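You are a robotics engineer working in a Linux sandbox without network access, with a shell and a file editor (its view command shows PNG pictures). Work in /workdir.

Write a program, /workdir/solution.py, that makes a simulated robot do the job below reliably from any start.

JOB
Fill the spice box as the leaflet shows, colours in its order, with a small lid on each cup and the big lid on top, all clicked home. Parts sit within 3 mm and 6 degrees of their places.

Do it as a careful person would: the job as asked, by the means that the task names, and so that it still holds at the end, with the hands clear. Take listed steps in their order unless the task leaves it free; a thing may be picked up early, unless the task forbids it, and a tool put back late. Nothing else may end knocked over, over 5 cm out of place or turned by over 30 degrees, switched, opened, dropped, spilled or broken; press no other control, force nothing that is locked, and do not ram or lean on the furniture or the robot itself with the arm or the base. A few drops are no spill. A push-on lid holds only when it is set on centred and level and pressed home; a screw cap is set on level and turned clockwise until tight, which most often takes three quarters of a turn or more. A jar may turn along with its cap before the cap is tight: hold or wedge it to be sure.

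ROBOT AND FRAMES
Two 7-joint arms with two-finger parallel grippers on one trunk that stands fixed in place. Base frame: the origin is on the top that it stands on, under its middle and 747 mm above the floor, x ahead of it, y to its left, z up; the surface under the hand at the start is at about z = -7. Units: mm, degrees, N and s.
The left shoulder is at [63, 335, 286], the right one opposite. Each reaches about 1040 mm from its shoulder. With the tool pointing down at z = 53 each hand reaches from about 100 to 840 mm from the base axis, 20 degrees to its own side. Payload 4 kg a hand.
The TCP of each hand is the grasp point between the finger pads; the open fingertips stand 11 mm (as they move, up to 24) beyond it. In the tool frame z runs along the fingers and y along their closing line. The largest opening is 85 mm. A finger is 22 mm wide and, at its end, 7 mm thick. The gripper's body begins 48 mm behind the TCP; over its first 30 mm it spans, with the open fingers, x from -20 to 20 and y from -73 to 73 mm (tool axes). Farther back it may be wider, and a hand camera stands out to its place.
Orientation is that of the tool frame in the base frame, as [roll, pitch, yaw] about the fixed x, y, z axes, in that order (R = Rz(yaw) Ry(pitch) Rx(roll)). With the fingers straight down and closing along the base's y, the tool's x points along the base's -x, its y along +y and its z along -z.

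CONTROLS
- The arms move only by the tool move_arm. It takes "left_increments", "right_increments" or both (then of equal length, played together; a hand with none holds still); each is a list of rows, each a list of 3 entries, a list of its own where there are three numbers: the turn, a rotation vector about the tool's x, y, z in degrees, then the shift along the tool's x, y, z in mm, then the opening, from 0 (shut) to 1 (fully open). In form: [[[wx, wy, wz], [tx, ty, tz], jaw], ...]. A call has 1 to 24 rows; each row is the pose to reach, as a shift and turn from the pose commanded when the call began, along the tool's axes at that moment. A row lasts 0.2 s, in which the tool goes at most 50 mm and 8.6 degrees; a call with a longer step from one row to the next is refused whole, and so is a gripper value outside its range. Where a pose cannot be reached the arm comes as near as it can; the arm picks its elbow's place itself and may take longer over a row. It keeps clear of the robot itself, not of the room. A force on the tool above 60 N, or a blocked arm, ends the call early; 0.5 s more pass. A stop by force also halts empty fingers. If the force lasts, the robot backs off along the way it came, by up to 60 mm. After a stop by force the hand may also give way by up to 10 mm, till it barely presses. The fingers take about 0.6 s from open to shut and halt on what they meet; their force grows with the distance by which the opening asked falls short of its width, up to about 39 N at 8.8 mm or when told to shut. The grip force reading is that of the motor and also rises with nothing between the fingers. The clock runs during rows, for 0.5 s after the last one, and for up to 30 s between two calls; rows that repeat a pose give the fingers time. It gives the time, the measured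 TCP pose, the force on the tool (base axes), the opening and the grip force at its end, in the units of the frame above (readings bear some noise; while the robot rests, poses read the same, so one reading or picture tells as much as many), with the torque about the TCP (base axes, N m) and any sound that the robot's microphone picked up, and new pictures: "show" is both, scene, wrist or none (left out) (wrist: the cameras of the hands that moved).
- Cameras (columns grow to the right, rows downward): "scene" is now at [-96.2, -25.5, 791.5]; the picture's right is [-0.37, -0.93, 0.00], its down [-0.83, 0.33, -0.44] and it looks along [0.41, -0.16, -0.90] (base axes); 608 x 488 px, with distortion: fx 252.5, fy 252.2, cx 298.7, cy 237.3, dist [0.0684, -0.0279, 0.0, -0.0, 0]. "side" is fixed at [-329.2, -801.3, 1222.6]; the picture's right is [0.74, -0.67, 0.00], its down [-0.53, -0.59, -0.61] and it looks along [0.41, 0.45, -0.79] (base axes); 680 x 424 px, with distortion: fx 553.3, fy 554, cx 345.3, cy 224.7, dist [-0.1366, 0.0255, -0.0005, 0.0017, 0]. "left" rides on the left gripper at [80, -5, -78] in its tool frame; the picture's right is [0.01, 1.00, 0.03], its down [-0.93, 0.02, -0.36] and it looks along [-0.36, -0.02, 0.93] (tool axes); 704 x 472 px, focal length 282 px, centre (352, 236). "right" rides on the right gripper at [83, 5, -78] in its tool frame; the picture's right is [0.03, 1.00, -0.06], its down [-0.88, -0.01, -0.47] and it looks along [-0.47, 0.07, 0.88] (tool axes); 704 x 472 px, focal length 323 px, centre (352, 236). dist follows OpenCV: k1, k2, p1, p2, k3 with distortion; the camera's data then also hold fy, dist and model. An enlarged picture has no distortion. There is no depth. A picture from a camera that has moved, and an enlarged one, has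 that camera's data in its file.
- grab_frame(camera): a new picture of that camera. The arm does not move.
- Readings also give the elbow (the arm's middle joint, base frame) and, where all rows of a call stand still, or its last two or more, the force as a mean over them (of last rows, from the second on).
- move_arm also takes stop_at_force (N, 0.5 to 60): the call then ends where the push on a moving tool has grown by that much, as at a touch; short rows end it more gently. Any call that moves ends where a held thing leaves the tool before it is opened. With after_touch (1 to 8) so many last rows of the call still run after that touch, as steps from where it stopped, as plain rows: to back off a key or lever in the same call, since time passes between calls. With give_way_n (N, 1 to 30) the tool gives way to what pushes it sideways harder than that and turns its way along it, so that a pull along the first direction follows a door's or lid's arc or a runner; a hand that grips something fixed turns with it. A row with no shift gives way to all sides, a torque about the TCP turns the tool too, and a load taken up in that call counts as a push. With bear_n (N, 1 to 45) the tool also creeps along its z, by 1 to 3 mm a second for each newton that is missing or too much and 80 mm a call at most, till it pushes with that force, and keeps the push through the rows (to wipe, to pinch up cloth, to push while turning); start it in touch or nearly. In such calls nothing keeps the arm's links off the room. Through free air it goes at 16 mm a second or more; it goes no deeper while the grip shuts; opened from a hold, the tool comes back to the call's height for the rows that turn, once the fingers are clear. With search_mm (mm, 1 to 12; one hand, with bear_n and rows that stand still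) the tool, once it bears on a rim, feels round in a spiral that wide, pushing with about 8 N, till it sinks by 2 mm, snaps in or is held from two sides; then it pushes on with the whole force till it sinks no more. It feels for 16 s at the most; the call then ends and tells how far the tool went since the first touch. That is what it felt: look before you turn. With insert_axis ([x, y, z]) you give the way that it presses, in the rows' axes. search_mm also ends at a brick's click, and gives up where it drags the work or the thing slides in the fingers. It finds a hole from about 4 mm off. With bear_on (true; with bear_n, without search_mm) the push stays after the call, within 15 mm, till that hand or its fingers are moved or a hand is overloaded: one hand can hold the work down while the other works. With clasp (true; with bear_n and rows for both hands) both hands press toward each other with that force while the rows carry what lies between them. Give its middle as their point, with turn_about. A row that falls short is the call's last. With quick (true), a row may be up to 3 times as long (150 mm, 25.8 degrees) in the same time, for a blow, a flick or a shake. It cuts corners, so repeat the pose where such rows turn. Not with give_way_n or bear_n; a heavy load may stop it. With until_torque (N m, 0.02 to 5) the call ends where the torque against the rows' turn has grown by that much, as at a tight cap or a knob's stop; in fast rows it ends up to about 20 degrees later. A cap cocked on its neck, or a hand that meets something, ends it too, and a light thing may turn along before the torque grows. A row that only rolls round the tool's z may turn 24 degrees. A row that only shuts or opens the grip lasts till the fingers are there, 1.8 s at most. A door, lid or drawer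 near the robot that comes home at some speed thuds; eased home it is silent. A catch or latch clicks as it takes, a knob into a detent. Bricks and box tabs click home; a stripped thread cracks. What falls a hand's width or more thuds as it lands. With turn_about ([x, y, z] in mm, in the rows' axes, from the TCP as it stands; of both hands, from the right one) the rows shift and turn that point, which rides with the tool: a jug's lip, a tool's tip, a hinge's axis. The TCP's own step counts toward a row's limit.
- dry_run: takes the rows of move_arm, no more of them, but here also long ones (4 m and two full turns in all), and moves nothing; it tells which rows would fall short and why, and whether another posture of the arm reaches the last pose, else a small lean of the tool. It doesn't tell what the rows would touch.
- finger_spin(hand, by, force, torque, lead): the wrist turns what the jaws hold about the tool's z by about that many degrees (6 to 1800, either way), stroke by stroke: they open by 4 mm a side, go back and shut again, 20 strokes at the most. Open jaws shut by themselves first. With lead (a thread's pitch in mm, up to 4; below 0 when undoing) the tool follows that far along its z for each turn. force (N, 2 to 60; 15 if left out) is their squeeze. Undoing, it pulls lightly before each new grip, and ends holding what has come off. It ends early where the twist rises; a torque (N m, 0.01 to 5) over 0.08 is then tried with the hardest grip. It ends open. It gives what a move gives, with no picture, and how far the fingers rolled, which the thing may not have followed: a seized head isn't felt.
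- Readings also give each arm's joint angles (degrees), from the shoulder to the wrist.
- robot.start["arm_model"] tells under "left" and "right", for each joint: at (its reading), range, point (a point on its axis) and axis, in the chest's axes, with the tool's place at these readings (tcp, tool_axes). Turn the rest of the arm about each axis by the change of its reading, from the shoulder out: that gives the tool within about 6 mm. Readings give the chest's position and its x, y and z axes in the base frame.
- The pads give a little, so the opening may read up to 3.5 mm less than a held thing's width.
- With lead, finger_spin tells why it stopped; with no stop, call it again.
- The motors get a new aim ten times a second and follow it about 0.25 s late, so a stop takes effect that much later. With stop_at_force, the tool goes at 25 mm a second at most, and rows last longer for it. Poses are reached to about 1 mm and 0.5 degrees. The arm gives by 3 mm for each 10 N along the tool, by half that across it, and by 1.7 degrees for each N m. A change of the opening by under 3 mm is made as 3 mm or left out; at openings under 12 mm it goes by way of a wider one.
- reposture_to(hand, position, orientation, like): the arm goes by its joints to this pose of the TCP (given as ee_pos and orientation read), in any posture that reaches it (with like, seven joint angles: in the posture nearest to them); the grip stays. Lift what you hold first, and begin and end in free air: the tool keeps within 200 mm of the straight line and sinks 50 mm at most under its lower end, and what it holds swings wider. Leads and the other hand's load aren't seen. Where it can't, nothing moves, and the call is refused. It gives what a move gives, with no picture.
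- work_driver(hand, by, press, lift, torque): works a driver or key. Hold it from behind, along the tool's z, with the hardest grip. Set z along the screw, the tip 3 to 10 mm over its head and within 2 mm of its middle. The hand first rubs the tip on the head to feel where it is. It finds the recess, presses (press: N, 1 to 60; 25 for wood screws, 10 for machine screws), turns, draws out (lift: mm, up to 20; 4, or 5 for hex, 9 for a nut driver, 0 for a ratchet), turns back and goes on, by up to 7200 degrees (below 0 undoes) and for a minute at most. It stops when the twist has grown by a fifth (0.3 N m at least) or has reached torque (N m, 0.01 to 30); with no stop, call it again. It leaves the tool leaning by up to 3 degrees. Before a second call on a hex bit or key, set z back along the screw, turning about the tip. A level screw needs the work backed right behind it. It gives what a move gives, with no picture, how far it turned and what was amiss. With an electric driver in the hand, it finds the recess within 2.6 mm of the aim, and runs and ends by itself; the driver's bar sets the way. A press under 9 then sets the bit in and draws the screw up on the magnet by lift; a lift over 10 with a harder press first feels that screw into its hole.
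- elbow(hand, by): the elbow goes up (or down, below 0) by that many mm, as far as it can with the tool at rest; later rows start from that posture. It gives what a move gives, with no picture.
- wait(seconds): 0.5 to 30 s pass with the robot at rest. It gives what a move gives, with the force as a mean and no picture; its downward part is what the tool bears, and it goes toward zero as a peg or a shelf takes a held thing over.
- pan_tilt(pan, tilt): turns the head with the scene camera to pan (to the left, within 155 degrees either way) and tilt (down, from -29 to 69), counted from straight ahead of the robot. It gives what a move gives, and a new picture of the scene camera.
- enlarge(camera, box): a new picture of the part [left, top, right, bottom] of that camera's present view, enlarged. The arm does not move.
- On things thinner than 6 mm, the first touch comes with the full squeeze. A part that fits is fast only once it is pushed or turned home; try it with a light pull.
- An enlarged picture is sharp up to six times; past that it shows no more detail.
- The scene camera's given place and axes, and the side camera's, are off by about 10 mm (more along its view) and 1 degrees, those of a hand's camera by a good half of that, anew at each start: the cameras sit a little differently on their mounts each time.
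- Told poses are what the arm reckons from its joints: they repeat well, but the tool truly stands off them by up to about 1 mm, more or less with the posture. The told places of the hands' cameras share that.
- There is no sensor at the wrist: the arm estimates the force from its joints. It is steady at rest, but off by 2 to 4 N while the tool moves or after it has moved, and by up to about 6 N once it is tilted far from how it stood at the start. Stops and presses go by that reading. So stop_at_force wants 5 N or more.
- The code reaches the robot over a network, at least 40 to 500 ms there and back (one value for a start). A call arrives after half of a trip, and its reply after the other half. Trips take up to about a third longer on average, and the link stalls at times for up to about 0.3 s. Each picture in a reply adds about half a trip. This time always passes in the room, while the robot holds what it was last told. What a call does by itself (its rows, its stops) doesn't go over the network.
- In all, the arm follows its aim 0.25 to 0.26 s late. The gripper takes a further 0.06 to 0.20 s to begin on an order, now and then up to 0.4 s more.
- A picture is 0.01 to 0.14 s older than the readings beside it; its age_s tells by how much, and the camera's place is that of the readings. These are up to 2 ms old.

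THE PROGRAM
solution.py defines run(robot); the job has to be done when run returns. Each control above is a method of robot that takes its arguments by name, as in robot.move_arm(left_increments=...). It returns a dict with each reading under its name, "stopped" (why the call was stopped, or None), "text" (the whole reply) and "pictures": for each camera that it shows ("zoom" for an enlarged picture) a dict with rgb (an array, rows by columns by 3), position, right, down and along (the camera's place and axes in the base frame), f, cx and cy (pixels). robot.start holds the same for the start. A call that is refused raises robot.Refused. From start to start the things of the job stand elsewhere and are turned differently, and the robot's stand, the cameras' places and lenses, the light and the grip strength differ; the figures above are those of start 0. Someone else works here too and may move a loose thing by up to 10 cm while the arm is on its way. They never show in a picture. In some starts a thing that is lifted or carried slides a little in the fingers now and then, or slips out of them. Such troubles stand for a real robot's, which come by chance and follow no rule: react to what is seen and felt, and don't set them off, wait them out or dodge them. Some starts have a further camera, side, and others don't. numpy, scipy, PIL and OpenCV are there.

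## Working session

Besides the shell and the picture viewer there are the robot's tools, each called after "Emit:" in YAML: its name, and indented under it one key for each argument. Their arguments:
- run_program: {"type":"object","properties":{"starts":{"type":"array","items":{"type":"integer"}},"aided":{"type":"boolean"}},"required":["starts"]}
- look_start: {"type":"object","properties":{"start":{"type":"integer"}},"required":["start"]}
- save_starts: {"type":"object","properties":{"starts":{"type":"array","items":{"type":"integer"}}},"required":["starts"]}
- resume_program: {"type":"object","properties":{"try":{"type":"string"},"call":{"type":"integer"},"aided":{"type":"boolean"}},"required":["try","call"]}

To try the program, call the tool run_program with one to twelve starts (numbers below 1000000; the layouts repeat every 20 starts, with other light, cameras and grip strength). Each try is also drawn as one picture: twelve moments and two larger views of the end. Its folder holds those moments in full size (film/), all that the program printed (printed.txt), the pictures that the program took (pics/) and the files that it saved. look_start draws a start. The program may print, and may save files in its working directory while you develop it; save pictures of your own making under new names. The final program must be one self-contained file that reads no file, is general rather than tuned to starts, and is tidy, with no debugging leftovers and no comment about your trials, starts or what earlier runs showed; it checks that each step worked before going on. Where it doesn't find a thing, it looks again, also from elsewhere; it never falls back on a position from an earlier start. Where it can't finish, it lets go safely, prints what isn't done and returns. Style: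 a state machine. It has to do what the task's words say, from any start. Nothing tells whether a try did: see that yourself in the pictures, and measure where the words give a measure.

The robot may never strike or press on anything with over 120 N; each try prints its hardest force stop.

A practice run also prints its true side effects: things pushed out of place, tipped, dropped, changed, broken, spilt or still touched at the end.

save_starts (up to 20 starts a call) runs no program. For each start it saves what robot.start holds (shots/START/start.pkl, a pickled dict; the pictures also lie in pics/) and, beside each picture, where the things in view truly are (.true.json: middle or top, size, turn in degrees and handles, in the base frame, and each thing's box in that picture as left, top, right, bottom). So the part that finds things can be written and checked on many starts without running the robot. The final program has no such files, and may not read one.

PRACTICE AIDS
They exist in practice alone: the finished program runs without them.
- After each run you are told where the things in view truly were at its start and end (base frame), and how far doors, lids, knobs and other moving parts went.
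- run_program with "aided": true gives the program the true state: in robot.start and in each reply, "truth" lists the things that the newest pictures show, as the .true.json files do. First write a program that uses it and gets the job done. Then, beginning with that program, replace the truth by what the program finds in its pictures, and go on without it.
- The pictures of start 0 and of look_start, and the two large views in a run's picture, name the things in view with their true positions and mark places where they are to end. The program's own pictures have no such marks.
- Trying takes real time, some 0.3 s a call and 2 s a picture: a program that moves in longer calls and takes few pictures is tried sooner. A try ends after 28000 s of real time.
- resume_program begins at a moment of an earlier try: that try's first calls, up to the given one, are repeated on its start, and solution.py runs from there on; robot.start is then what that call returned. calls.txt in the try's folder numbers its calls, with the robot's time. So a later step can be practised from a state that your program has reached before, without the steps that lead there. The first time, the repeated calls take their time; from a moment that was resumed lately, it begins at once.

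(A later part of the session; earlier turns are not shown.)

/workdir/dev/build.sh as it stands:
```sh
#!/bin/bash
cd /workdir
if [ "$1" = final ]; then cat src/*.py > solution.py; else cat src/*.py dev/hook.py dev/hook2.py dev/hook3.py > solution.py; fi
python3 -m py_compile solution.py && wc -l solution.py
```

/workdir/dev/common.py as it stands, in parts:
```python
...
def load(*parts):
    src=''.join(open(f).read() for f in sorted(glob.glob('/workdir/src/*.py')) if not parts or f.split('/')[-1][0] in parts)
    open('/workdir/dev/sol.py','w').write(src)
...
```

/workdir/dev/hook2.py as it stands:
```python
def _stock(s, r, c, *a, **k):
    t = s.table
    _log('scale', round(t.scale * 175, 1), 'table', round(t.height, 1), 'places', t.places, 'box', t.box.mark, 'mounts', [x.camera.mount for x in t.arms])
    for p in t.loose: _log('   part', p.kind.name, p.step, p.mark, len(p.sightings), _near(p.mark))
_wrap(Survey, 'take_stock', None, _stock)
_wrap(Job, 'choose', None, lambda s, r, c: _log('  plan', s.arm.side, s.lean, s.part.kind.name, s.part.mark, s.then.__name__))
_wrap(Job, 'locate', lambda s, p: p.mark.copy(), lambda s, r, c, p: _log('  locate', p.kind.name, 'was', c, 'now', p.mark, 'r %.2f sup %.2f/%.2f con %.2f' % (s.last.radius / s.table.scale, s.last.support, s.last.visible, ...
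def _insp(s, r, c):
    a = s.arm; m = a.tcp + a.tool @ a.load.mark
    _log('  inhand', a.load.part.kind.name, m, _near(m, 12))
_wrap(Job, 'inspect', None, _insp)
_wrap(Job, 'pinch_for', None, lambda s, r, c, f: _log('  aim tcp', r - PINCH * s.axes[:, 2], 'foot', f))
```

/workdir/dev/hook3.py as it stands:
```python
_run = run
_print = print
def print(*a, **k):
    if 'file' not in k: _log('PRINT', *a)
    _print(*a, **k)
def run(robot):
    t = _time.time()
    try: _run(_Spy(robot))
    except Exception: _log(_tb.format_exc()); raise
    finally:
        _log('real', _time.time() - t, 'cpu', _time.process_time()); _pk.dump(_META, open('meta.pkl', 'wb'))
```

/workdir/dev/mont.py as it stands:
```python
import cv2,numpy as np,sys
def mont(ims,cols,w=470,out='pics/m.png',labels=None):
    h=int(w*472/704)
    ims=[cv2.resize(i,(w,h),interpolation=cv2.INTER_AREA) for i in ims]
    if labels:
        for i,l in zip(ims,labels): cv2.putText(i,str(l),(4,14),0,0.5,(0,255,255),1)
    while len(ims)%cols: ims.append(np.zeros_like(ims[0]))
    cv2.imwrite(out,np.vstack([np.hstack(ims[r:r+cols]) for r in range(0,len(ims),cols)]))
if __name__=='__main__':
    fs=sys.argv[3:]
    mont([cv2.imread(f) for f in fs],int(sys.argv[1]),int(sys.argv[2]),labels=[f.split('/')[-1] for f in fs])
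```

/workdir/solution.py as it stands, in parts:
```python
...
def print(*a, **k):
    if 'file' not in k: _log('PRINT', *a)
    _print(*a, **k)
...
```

View /workdir/runs/008_start0/film.png

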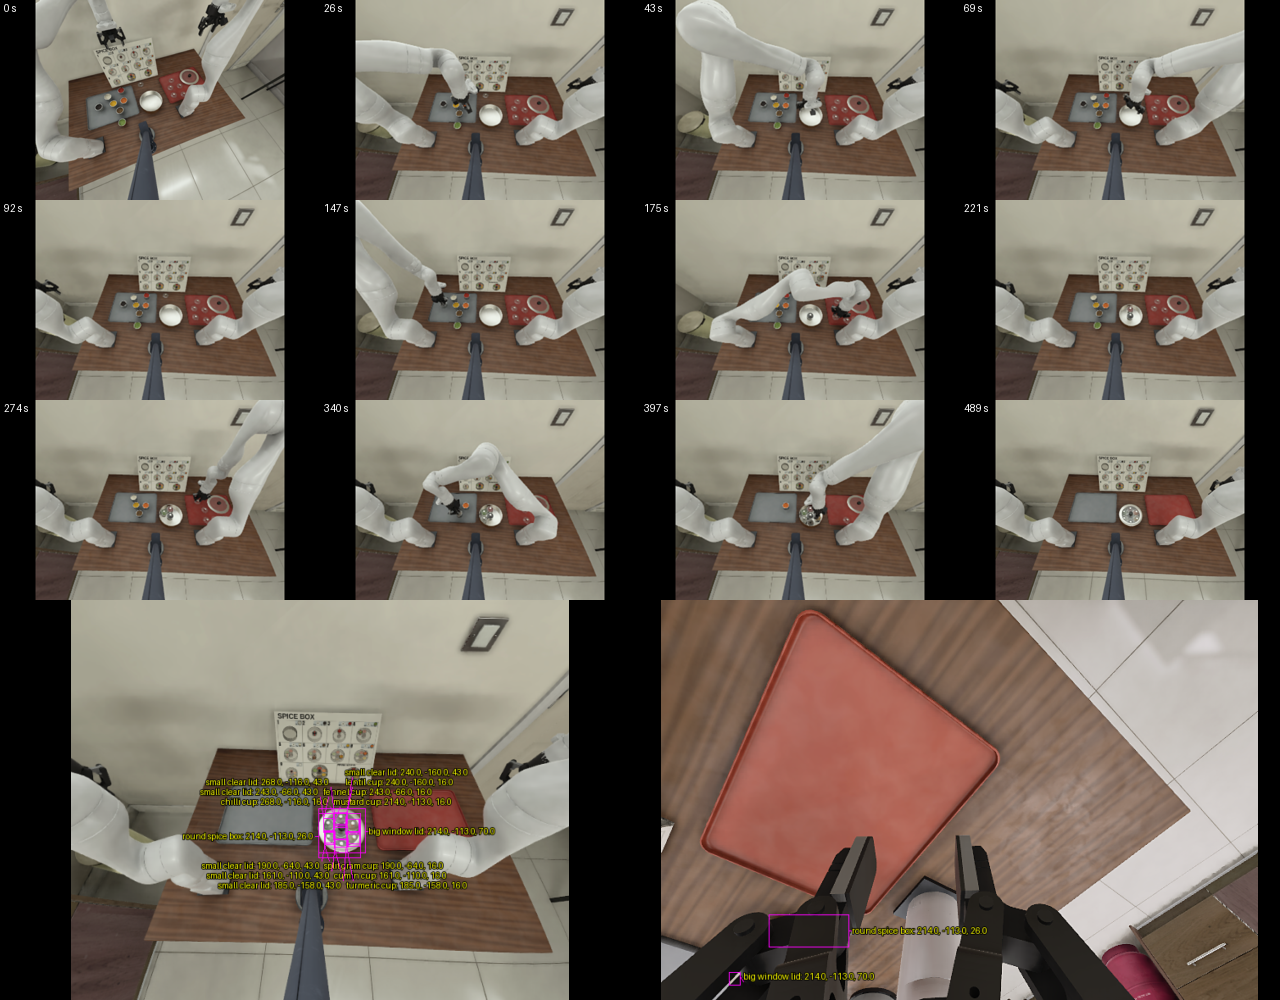

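```bash
cd /workdir && grep -v "  \. \|DRY" runs/008_start0/log.txt | cut -c1-230 | sed -n '3,200p' | grep -v "STATE\|   part" | head -70; tail -1 runs/008_start0/log.txt
```

```text
[71] scale 172.1 table -7.2 places [0, 1, 2, 3, 4, 5, 6] box [ 214.08 -112.97   59.65] mounts [array([ 0.09, -1.62,  2.12, -0.45,  0.05,  0.4 ]), array([ 8.02,  1.44, -8.01,  0.16,  0.18, -0.23])]
[71]   plan left 0 small lid [420.49 -91.79  15.7 ] close_cup
[75]   locate small lid was [420.49 -91.79  15.7 ] now [420.56 -91.83  15.7 ] r 6.75 sup 0.51/1.00 con 0.60 [('small cle', [420.0, -92.0], [-7.0, 17.0], 0)]
[81]   inhand small lid [420.54 -91.85  15.7 ] [('small cle', [420.0, -92.0], [-7.0, 17.0], 0)]
[85]   locate cup was [324.25 261.2   36.04] now [323.61 261.07  36.04] r 25.72 sup 1.00/1.00 con 0.39 [('mustard c', [324.0, 261.0], [-4.0, 36.0], 0), ('small cle', [324.0, 261.0], [83.0, 107.0], 0)]
[86]   inhand small lid [324.36 261.1  105.4 ] [('mustard c', [324.0, 261.0], [-4.0, 36.0], 0), ('small cle', [324.0, 261.0], [83.0, 107.0], 0)]
[86]   aim tcp [323.16 261.19  64.18] foot [323.61 261.07  31.12]
[95]   inhand closed cup [323.95 260.96  56.78] [('mustard c', [324.0, 260.0], [-2.0, 38.0], 0), ('small cle', [324.0, 260.0], [33.0, 57.0], 0)]
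[100]   locate box was [ 214.08 -112.97   59.65] now [ 213.71 -112.69   59.65] r 86.98 sup 0.87/0.88 con 0.51 [('round spi', [214.0, -113.0], [-7.0, 60.0], 0), ('mustard c', [214.0, -114.0], [75.0, 115.0], 1), ('small cle', [214.0
[101]   inhand closed cup [ 214.57 -113.91  133.58] [('round spi', [214.0, -113.0], [-7.0, 60.0], 0), ('mustard c', [214.0, -114.0], [75.0, 115.0], 1), ('small cle', [214.0, -114.0], [110.0, 134.0], 1)]
[101]   aim tcp [ 213.55 -112.25   63.4 ] foot [ 213.71 -112.69   -3.29]
[108]   plan left 0 small lid [ 212.72 -314.13   18.94] close_cup
[111]   locate small lid was [ 212.72 -314.13   18.94] now [ 212.67 -314.12   18.94] r 6.70 sup 0.61/1.00 con 0.60 [('small cle', [213.0, -314.0], [-4.0, 20.0], 0)]
[117]   inhand small lid [ 212.66 -314.13   18.94] [('small cle', [213.0, -315.0], [-4.0, 21.0], 0)]
[121]   locate cup was [402.96  76.13  36.06] now [403.14  76.02  36.06] r 26.11 sup 0.54/1.00 con 0.38 [('chilli cu', [403.0, 76.0], [-4.0, 36.0], 0), ('small cle', [404.0, 76.0], [82.0, 106.0], 0)]
[122]   inhand small lid [403.13  77.23 104.24] [('chilli cu', [403.0, 76.0], [-4.0, 36.0], 0), ('small cle', [404.0, 76.0], [82.0, 106.0], 0)]
[122]   aim tcp [403.21  75.96  64.46] foot [403.14  76.02  31.14]
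[132]   inhand closed cup [405.45  73.87  54.5 ] [('chilli cu', [406.0, 73.0], [-4.0, 36.0], 0), ('small cle', [406.0, 73.0], [31.0, 55.0], 0)]
[135]   locate box was [ 213.71 -112.69   59.65] now [ 213.57 -112.63   59.65] r 87.06 sup 0.63/0.73 con 0.52 [('round spi', [214.0, -113.0], [-7.0, 60.0], 0), ('mustard c', [214.0, -113.0], [-3.0, 36.0], 0), ('small cle', [214.0,
[136]   inhand closed cup [ 266.3  -113.51  131.6 ] [('chilli cu', [266.0, -115.0], [73.0, 114.0], 0), ('small cle', [266.0, -115.0], [108.0, 133.0], 0)]
[136]   aim tcp [ 267.94 -115.11   63.68] foot [ 267.9  -115.03   -3.29]
[143]   plan right -10 small lid [ 287.51 -319.1    19.09] close_cup
[149]   locate small lid was [ 287.51 -319.1    19.09] now [ 287.15 -319.82   19.09] r 6.75 sup 0.53/1.00 con 0.58 [('small cle', [287.0, -319.0], [-4.0, 20.0], 0)]
[155]   inhand small lid [ 287.14 -319.63   19.09] [('small cle', [287.0, -320.0], [-4.0, 20.0], 0)]
[159]   locate cup was [146.96 132.85  32.31] now [146.46 131.87  32.31] r 25.78 sup 1.00/1.00 con 0.49 [('fennel cu', [147.0, 132.0], [-7.0, 32.0], 0), ('small cle', [147.0, 132.0], [77.0, 101.0], 0)]
[160]   inhand small lid [146.9  132.08  99.19] [('fennel cu', [147.0, 132.0], [-7.0, 32.0], 0), ('small cle', [147.0, 133.0], [77.0, 101.0], 0)]
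[160]   aim tcp [147.08 135.19  62.76] foot [146.46 131.87  27.39]
[171]   inhand closed cup [147.51 133.44  50.56] [('fennel cu', [148.0, 134.0], [-7.0, 32.0], 0), ('small cle', [148.0, 134.0], [27.0, 51.0], 0)]
[174]   locate box was [ 213.57 -112.63   59.65] now [ 214.25 -112.73   59.65] r 87.41 sup 0.41/0.72 con 0.63 [('round spi', [214.0, -113.0], [-7.0, 60.0], 0), ('mustard c', [214.0, -113.0], [-3.0, 36.0], 0), ('small cle', [214.0,
[175]   inhand closed cup [241.87 -68.31 133.09] [('fennel cu', [242.0, -68.0], [75.0, 115.0], 1), ('small cle', [242.0, -68.0], [110.0, 134.0], 1)]
[175]   aim tcp [245.41 -64.11  65.1 ] foot [243.49 -66.88  -3.29]
[182]   plan right 0 small lid [ 352.68 -360.52   19.15] close_cup
[185]   locate small lid was [ 352.68 -360.52   19.15] now [ 352.63 -360.96   19.15] r 6.73 sup 0.68/1.00 con 0.60 [('small cle', [353.0, -361.0], [-4.0, 20.0], 0)]
[191]   inhand small lid [ 352.62 -361.07   19.15] [('small cle', [353.0, -361.0], [-4.0, 20.0], 0)]
[195]   locate cup was [383.36 184.48  36.04] now [383.8  183.89  36.04] r 25.72 sup 0.98/0.98 con 0.45 [('split gra', [384.0, 184.0], [-4.0, 36.0], 0), ('small cle', [385.0, 184.0], [81.0, 105.0], 0)]
[196]   inhand small lid [384.62 183.66 103.65] [('split gra', [384.0, 184.0], [-4.0, 36.0], 0), ('small cle', [385.0, 184.0], [81.0, 105.0], 0)]
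[196]   aim tcp [383.7  183.72  64.63] foot [383.8  183.89  31.12]
[205]   inhand closed cup [385.66 186.13  54.48] [('split gra', [386.0, 186.0], [-4.0, 36.0], 0), ('small cle', [386.0, 186.0], [31.0, 55.0], 0)]
[208]   locate box was [ 214.25 -112.73   59.65] now [ 213.87 -112.96   59.65] r 87.44 sup 0.48/0.73 con 0.60 [('round spi', [214.0, -113.0], [-7.0, 60.0], 0), ('mustard c', [214.0, -113.0], [-3.0, 36.0], 0), ('small cle', [214.0,
[209]   inhand closed cup [188.52 -66.28 132.68] [('split gra', [188.0, -66.0], [74.0, 115.0], 1), ('small cle', [189.0, -66.0], [109.0, 134.0], 1)]
[209]   aim tcp [188.69 -64.89  64.  ] foot [188.77 -64.7   -3.29]
[216]   plan right -17 small lid [ 192.46 -457.9    18.64] close_cup
[219]   locate small lid was [ 192.46 -457.9    18.64] now [ 192.64 -457.33   18.64] r 6.91 sup 0.38/1.00 con 0.54 [('small cle', [193.0, -458.0], [-4.0, 20.0], 0)]
[225]   inhand small lid [ 192.47 -457.38   18.64] [('small cle', [193.0, -458.0], [-4.0, 20.0], 0)]
[229]   locate cup was [238.87 125.8   36.34] now [239.11 125.43  36.34] r 25.65 sup 1.00/1.00 con 0.41 [('cumin cup', [239.0, 125.0], [-4.0, 36.0], 0), ('small cle', [240.0, 126.0], [81.0, 106.0], 1)]
[230]   inhand small lid [239.69 125.42 103.87] [('cumin cup', [239.0, 125.0], [-4.0, 36.0], 0), ('small cle', [240.0, 126.0], [81.0, 106.0], 1)]
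[230]   aim tcp [241.12 130.53  67.12] foot [239.11 125.43  31.43]
[240]   inhand closed cup [239.6  127.06  54.57] [('cumin cup', [240.0, 128.0], [-4.0, 36.0], 0), ('small cle', [240.0, 128.0], [31.0, 55.0], 0)]
[243]   locate box was [ 213.87 -112.96   59.65] now [ 214.04 -113.78   59.65] r 87.01 sup 0.60/0.81 con 0.58 [('round spi', [214.0, -113.0], [-7.0, 60.0], 0), ('mustard c', [214.0, -113.0], [-3.0, 36.0], 0), ('small cle', [214.0,
[244]   inhand closed cup [ 159.17 -111.27  133.43] [('cumin cup', [160.0, -111.0], [75.0, 115.0], 1), ('small cle', [160.0, -111.0], [109.0, 134.0], 1)]
[244]   aim tcp [ 161.96 -106.4    65.48] foot [ 159.7  -111.38   -3.29]
[251]   plan right -10 small lid [ 273.23 -401.96   19.12] close_cup
[254]   locate small lid was [ 273.23 -401.96   19.12] now [ 273.02 -402.45   19.12] r 6.80 sup 0.49/1.00 con 0.57 [('small cle', [273.0, -402.0], [-4.0, 20.0], 0)]
[260]   inhand small lid [ 272.9  -402.64   19.12] [('small cle', [273.0, -403.0], [-4.0, 20.0], 0)]
[264]   locate cup was [311.42 157.57  36.29] now [311.81 157.01  36.29] r 25.69 sup 1.00/1.00 con 0.43 [('turmeric ', [312.0, 157.0], [-4.0, 36.0], 0), ('small cle', [312.0, 157.0], [81.0, 105.0], 0)]
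[265]   inhand small lid [311.72 156.97 103.82] [('turmeric ', [312.0, 157.0], [-4.0, 36.0], 0), ('small cle', [312.0, 157.0], [81.0, 105.0], 0)]
[265]   aim tcp [313.58 160.44  66.71] foot [311.81 157.01  31.37]
[275]   inhand closed cup [313.15 160.08  54.72] [('turmeric ', [313.0, 160.0], [-4.0, 36.0], 0), ('small cle', [313.0, 160.0], [31.0, 55.0], 0)]
[278]   locate box was [ 214.04 -113.78   59.65] now [ 214.05 -112.97   59.65] r 87.00 sup 0.53/0.65 con 0.56 [('round spi', [214.0, -113.0], [-7.0, 60.0], 0), ('mustard c', [214.0, -113.0], [-3.0, 36.0], 0), ('small cle', [214.0,
[279]   inhand closed cup [ 183.79 -161.79  134.31] [('turmeric ', [184.0, -163.0], [75.0, 117.0], 1), ('small cle', [184.0, -162.0], [110.0, 135.0], 1)]
[279]   aim tcp [ 187.09 -155.71   65.52] foot [ 184.81 -158.82   -3.29]
[286]   plan right -23 small lid [ 187.32 -394.39   19.02] close_cup
[289]   locate small lid was [ 187.32 -394.39   19.02] now [ 186.79 -394.56   19.02] r 6.72 sup 0.62/1.00 con 0.49 [('small cle', [188.0, -395.0], [-4.0, 20.0], 0)]
[295]   inhand small lid [ 186.53 -395.09   19.02] [('small cle', [187.0, -395.0], [-4.0, 20.0], 0)]
[299]   locate cup was [306.    78.79  36.07] now [306.08  78.04  36.07] r 25.75 sup 1.00/1.00 con 0.42 [('lentil cu', [306.0, 78.0], [-4.0, 36.0], 0), ('small cle', [306.0, 79.0], [81.0, 105.0], 1)]
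[300]   inhand small lid [305.61  78.07 103.48] [('lentil cu', [306.0, 78.0], [-4.0, 36.0], 0), ('small cle', [306.0, 79.0], [81.0, 106.0], 1)]
[300]   aim tcp [309.93  84.44  67.46] foot [306.08  78.04  31.15]
[310]   inhand closed cup [306.19  79.36  54.5 ] [('lentil cu', [307.0, 80.0], [-4.0, 36.0], 0), ('small cle', [307.0, 80.0], [31.0, 55.0], 0)]
[313]   locate box was [ 214.05 -112.97   59.65] now [ 213.54 -113.25   59.65] r 87.04 sup 0.45/0.66 con 0.59 [('round spi', [214.0, -113.0], [-7.0, 60.0], 0), ('mustard c', [214.0, -113.0], [-3.0, 36.0], 0), ('small cle', [214.0,
[314]   inhand closed cup [ 238.59 -162.22  131.95] [('lentil cu', [240.0, -161.0], [73.0, 113.0], 0), ('small cle', [239.0, -161.0], [108.0, 132.0], 0)]
[349] real 496.55926847457886 cpu 57.855024149
```

```bash
cd /workdir && cat > dev/show.py <<'E'
import pickle,sys,cv2
sys.path.insert(0,'/workdir/dev')
from mont import mont
M=pickle.load(open(sys.argv[1]+'/meta.pkl','rb'))
cols,w=int(sys.argv[2]),int(sys.argv[3])
want=[]
for a in sys.argv[4:]:
    if '-' in a: lo,hi=map(int,a.split('-')); want+=[m for m in M if lo<=m[0]<=hi]
    else: want+=[m for m in M if m[0]==int(a)]
mont([cv2.imdecode(list(m[3].values())[0]['rgb'],1)[...,::-1].copy() for m in want],cols,w,labels=[f'{m[0]} {m[6]}' for m in want])
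E
python3 dev/show.py runs/008_start0 4 400 75-108 289-349; awk '/^\[8[6-9]\]|^\[9[0-9]\]|^\[10[0-8]\]|^\[3[2-4][0-9]\]/' runs/008_start0/log.txt | cut -c1-190 | sed 's/J \[[^]]*\]//'
```

```text
[86]   inhand small lid [324.36 261.1  105.4 ] [('mustard c', [324.0, 261.0], [-4.0, 36.0], 0), ('small cle', [324.0, 261.0], [83.0, 107.0], 0)]
[86]   aim tcp [323.16 261.19  64.18] foot [323.61 261.07  31.12]
[87]       . move l 3 142.4 [323.0, 261.0, 85.0] F [-1.2, -0.4, 0.4] w 13.7  
[88]       . move l 3 143.6 [322.9, 261.6, 79.5] F [-0.7, -1.1, 0.0] w 13.7  
[89]       . move l 2 144.5 [323.0, 261.8, 75.2] F [-0.7, -0.4, -0.9] w 13.7  
[90]       . move l 11 146.9 [323.9, 260.7, 65.1] F [0.5, -0.4, 1.3] w 13.7  stopped in row 9 (left hand): TOUCH
[91]       . move l 4 148.3 [324.2, 260.5, 64.8] F [0.2, 0.1, 9.7] w 13.7  
[92]       . move l 4 149.7 [324.3, 260.3, 64.6] F [-0.8, 0.8, 18.2] w 13.7  
[93]       . move l 4 151.0 [324.1, 260.3, 63.2] F [-1.9, 0.8, 23.5] w 13.7  heard: snap
[94]       . move l 5 152.6 [323.5, 261.1, 65.6] F [0.1, -1.1, -0.2] w 13.7  
[95]   inhand closed cup [323.95 260.96  56.78] [('mustard c', [324.0, 260.0], [-2.0, 38.0], 0), ('small cle', [324.0, 260.0], [33.0, 57.0], 0)]
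[95] STATE pack
[97]       . move l 12 155.9 [277.6, 105.5, 143.1] F [-1.7, -0.6, -1.4] w 13.7  
[98]       . move l 11 158.7 [214.5, -113.6, 142.1] F [0.6, -0.2, -0.8] w 13.7  
[99]       . elbo l 0 160.2 [214.4, -113.5, 142.4] F [1.0, -1.2, -1.5] w 13.7  left hand out of reach, approached as far as the arm can: row 1
[100]   locate box was [ 214.08 -112.97   59.65] now [ 213.71 -112.69   59.65] r 86.98 sup 0.87/0.88 con 0.51 [('round spi', [214.0, -113.0], [-7.0, 60.0], 0), ('mustard c', [214.0, -114.0],
[101]   inhand closed cup [ 214.57 -113.91  133.58] [('round spi', [214.0, -113.0], [-7.0, 60.0], 0), ('mustard c', [214.0, -114.0], [75.0, 115.0], 1), ('small cle', [214.0, -114.0], [110.0,
[101]   aim tcp [ 213.55 -112.25   63.4 ] foot [ 213.71 -112.69   -3.29]
[102]       . move l 2 161.4 [214.5, -111.9, 133.5] F [0.8, -1.5, -0.5] w 13.7  
[103]       . move l 7 163.4 [213.4, -112.7, 105.0] F [1.8, 0.5, -1.5] w 13.7  
[104]       . move l 9 165.8 [213.1, -112.2, 67.2] F [0.0, -1.3, -1.9] w 13.7  
[105]       . move l 10 167.4 [214.0, -111.9, 63.8] F [0.6, -1.5, -0.9] w 13.7  stopped in row 5 (left hand): TOUCH
[106]       . move l 2 168.6 [213.9, -111.9, 63.7] F [0.6, -1.6, -1.1] w 24.4  
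[107]       . move l 6 170.3 [213.0, -112.6, 124.4] F [-1.1, 0.0, -1.2] w 24.4  
[108] STATE choose
[108]   plan left 0 small lid [ 212.72 -314.13   18.94] close_cup
[108] STATE pick
[320]       . move r 6 450.4 [244.0, -156.3, 126.6] F [-0.7, 1.1, -1.4] w 24.4  
[321] STATE choose
[321]   plan right 0 big lid [ 326.4  -526.9     6.19] close_box
[321] STATE pick
[323]       . move r 16 454.4 [325.3, -527.3, 83.2] F [-1.4, 1.4, 0.8] w 43.7  
[324]   locate big lid was [ 326.4  -526.9     6.19] now [ 326.05 -526.41    6.19] r 68.71 sup 0.83/0.86 con 0.61 [('big windo', [326.0, -527.0], [-4.0, 29.0], 0)]
[325]       . move r 3 455.7 [325.5, -526.0, 55.6] F [-1.2, 0.3, 1.5] w 43.7  
[326]       . move r 3 456.9 [326.4, -526.2, 45.7] F [-1.1, -0.2, 0.6] w 43.7  
[327]       . move r 4 458.2 [326.3, -527.3, 35.8] F [-0.6, 0.1, 1.2] w 43.7  
[328]       . move r 4 459.6 [326.0, -526.0, 31.6] F [-0.7, -0.3, 0.9] w 43.7  
[329]       . move r 2 460.9 [326.1, -526.0, 31.7] F [-0.6, 0.3, 1.1] w 27.8  
[330]   inhand big lid [ 326.21 -526.19    6.19] [('big windo', [327.0, -526.0], [-4.0, 29.0], 0)]
[330] STATE close_box
[332]       . move r 12 464.2 [263.2, -379.6, 112.6] F [-0.2, 0.5, -1.3] w 27.8  
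[333]       . move r 12 467.2 [173.6, -170.6, 138.3] F [-1.2, 0.2, -1.3] w 27.8  
[334]   locate box was [ 213.54 -113.25   59.65] now [ 213.98 -113.23   59.65] r 87.05 sup 0.52/0.64 con 0.40 [('round spi', [214.0, -113.0], [-7.0, 60.0], 0), ('mustard c', [214.0, -113.0],
[335]   inhand big lid [ 173.79 -170.48  112.79] [('big windo', [174.0, -170.0], [103.0, 136.0], 0)]
[335]   aim tcp [ 213.88 -113.37   88.9 ] foot [ 213.98 -113.23   52.76]
[336]       . move r 5 469.0 [214.1, -113.2, 109.3] F [-0.6, 0.2, 0.3] w 27.8  
[337]       . move r 3 470.2 [214.0, -114.1, 104.7] F [-0.1, 0.8, 0.8] w 27.8  
[338]       . move r 2 471.1 [213.4, -113.6, 99.8] F [0.1, 0.9, 0.6] w 27.8  
[339]       . move r 11 473.6 [213.7, -113.3, 90.0] F [-0.7, 0.6, 1.0] w 27.8  stopped in row 9 (right hand): TOUCH
[340]       . move r 4 474.9 [213.8, -113.3, 89.9] F [-1.1, -0.6, 9.3] w 27.8  
[341]       . move r 4 476.3 [213.8, -113.2, 89.8] F [-2.2, -1.9, 18.0] w 27.8  
[342]       . move r 4 477.7 [213.7, -113.0, 88.2] F [-2.5, -2.6, 21.4] w 27.8  
[343]       . move r 4 479.0 [213.7, -113.3, 87.2] F [-3.1, -4.3, 27.8] w 27.8  heard: snap
[344]       . move r 5 480.6 [213.7, -113.3, 87.2] F [-0.2, 1.7, -5.7] w 27.8  
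[345]       . move r 2 482.2 [213.7, -113.3, 87.1] F [-0.6, 1.3, 0.8] w 38.9  
[346]       . move r 6 483.9 [213.6, -113.3, 149.3] F [-1.3, 0.4, -1.2] w 38.9  
[349]       . move r 19 488.5 [243.8, -592.0, 257.0] F [-0.7, 0.1, 0.9] w 38.9  
[349] PRINT done
[349] real 496.55926847457886 cpu 57.855024149
```

View /workdir/pics/m.png

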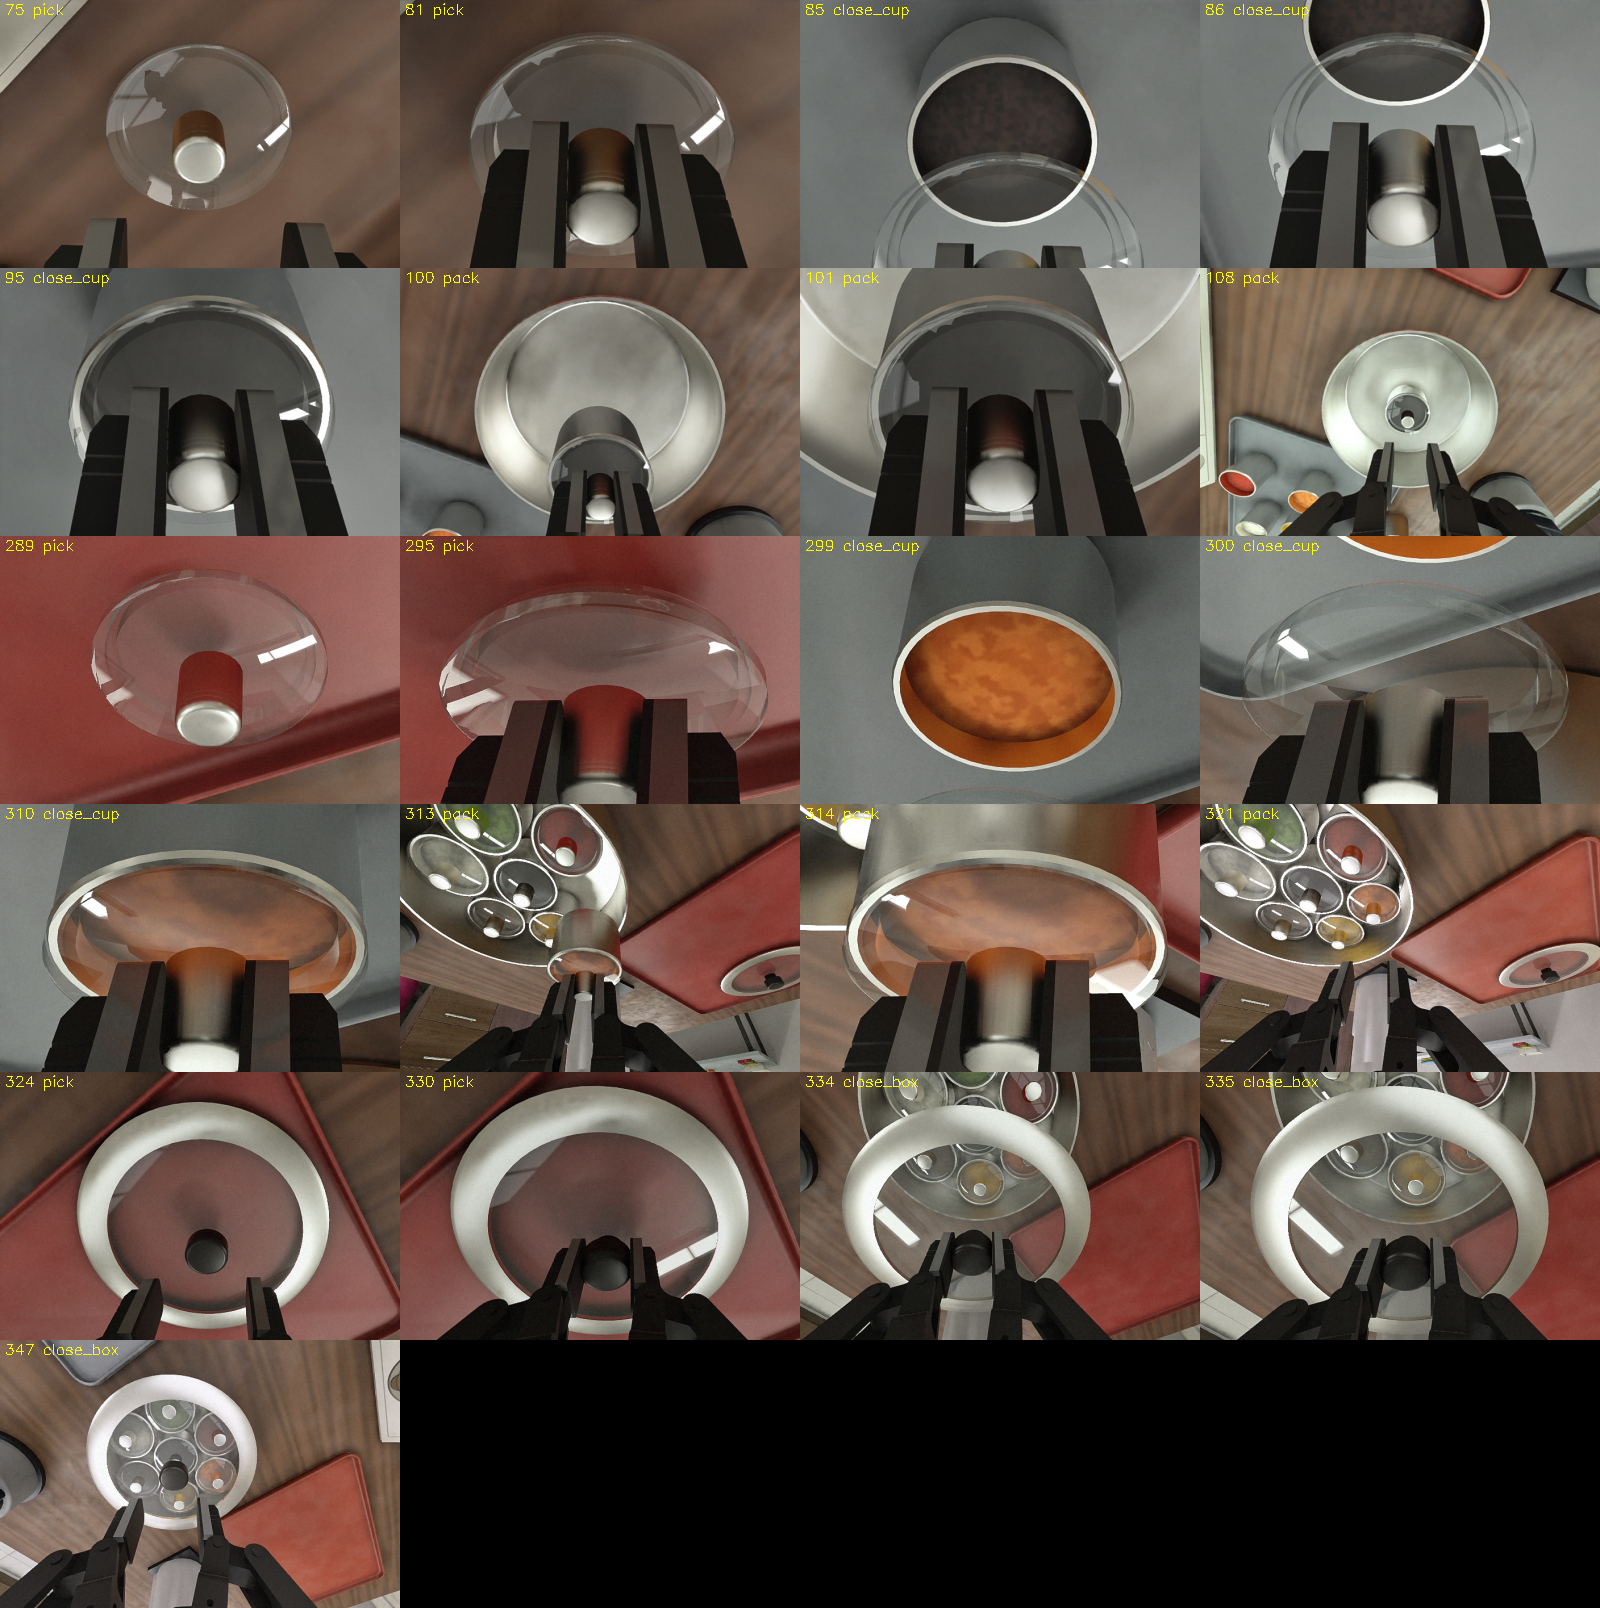

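```bash
cd /workdir && sed -n 100,108p runs/008_start0/calls.txt | cut -c1-150; cat src/a_head.py src/b_view.py src/d_parts.py > solution.py; cat >> solution.py <<'E'
def run(robot):
    def mv(z,o=0.0):
        r=robot.move_arm(left_increments=[[[0,0,0],[0,0,z*k/3],o] for k in (1,2,3,3)])
        print(r['left_ee_pos'],r['left_contact_force'],[l for l in r['text'].split('\n') if 'heard' in l])
    for i in range(7): mv(3)
    for i in range(4): mv(-8)
E
```

```text
100 160.3 s enlarge
101 160.4 s enlarge
102 161.4 s move_arm
103 163.4 s move_arm
104 165.8 s move_arm
105 167.4 s move_arm
106 168.6 s move_arm
107 170.3 s move_arm
108 170.4 s grab_frame
```

Emit:
resume_program:
  try: "008_start0"
  call: 105

```text
start 0: the program ran to its end; ended at 182 s after 11 calls; force stops 0; side effects: spice lid is still touched; picture: runs/009_start0/film.png
truly, at the start (base frame, mm): round spice box middle [214.0, -113.0, 26.0], turned 100.0 degrees; mustard cup middle [324.0, 261.0, 16.0], turned 170.0 degrees; chilli cup middle [403.0, 76.0, 16.0], turned 169.0 degrees; fennel cup middle [147.0, 132.0, 13.0], turned 126.0 degrees; split gram cup middle [383.0, 184.0, 16.0], turned 46.0 degrees; cumin cup middle [239.0, 125.0, 16.0], turned 36.0 degrees; turmeric cup middle [311.0, 157.0, 16.0], turned 103.0 degrees; lentil cup middle [306.0, 78.0, 16.0], turned -102.0 degrees; small clear lid middle [213.0, -314.0, 8.0], turned 95.0 degrees; small clear lid middle [287.0, -319.0, 8.0], turned -92.0 degrees; small clear lid middle [420.0, -92.0, 5.0], turned 89.0 degrees; small clear lid middle [188.0, -395.0, 8.0], turned -49.0 degrees; small clear lid middle [273.0, -402.0, 8.0], turned 65.0 degrees; small clear lid middle [353.0, -361.0,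 8.0], turned -150.0 degrees; small clear lid middle [193.0, -458.0, 8.0], turned -17.0 degrees; big window lid middle [326.0, -527.0, 13.0], turned 109.0 degrees
truly, at the end (base frame, mm): round spice box middle [214.0, -113.0, 26.0], turned 100.0 degrees; mustard cup middle [213.0, -113.0, 28.0], turned 113.0 degrees; chilli cup middle [403.0, 76.0, 16.0], turned 169.0 degrees; fennel cup middle [147.0, 132.0, 13.0], turned 126.0 degrees; split gram cup middle [384.0, 184.0, 16.0], turned 46.0 degrees; cumin cup middle [239.0, 125.0, 16.0], turned 36.0 degrees; turmeric cup middle [311.0, 157.0, 16.0], turned 103.0 degrees; lentil cup middle [306.0, 78.0, 16.0], turned -102.0 degrees; small clear lid middle [213.0, -314.0, 8.0], turned 95.0 degrees; small clear lid middle [287.0, -319.0, 8.0], turned -92.0 degrees; small clear lid middle [213.0, -113.0, 55.0], turned 67.0 degrees; small clear lid middle [188.0, -395.0, 8.0], turned -49.0 degrees; small clear lid middle [273.0, -402.0, 8.0], turned 65.0 degrees; small clear lid middle [353.0, -361.0, 8.0], turned -150.0 degrees; small clear lid middle [193.0, -458.0, 8.0], turned -17.0 degrees; big window lid middle [326.0, -527.0, 13.0], turned 109.0 degrees
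[214.1, -112.8, 63.9] [-0.1, 0.0, 5.1] []
[214.2, -112.9, 63.9] [-0.6, 0.6, 10.8] []
[214.5, -113.6, 63.8] [-0.9, 1.9, 16.6] []
[214.4, -113.9, 63.7] [-0.4, 2.1, 21.8] []
[214.5, -114.3, 63.7] [-0.8, 3.2, 25.8] []
[214.5, -114.8, 63.6] [-1.2, 3.5, 31.1] []
[214.9, -115.6, 63.6] [-1.8, 5.2, 37.0] []
[215.1, -115.7, 63.7] [-0.5, 0.2, 22.8] []
[214.8, -114.7, 63.6] [0.9, -2.6, 7.1] []
[213.3, -112.4, 66.8] [-0.2, -0.9, -2.4] []
[213.5, -112.3, 75.3] [-0.3, -0.4, -1.1] []
```

```bash
cd /workdir && dev/build.sh
```

```text
1268 solution.py
```

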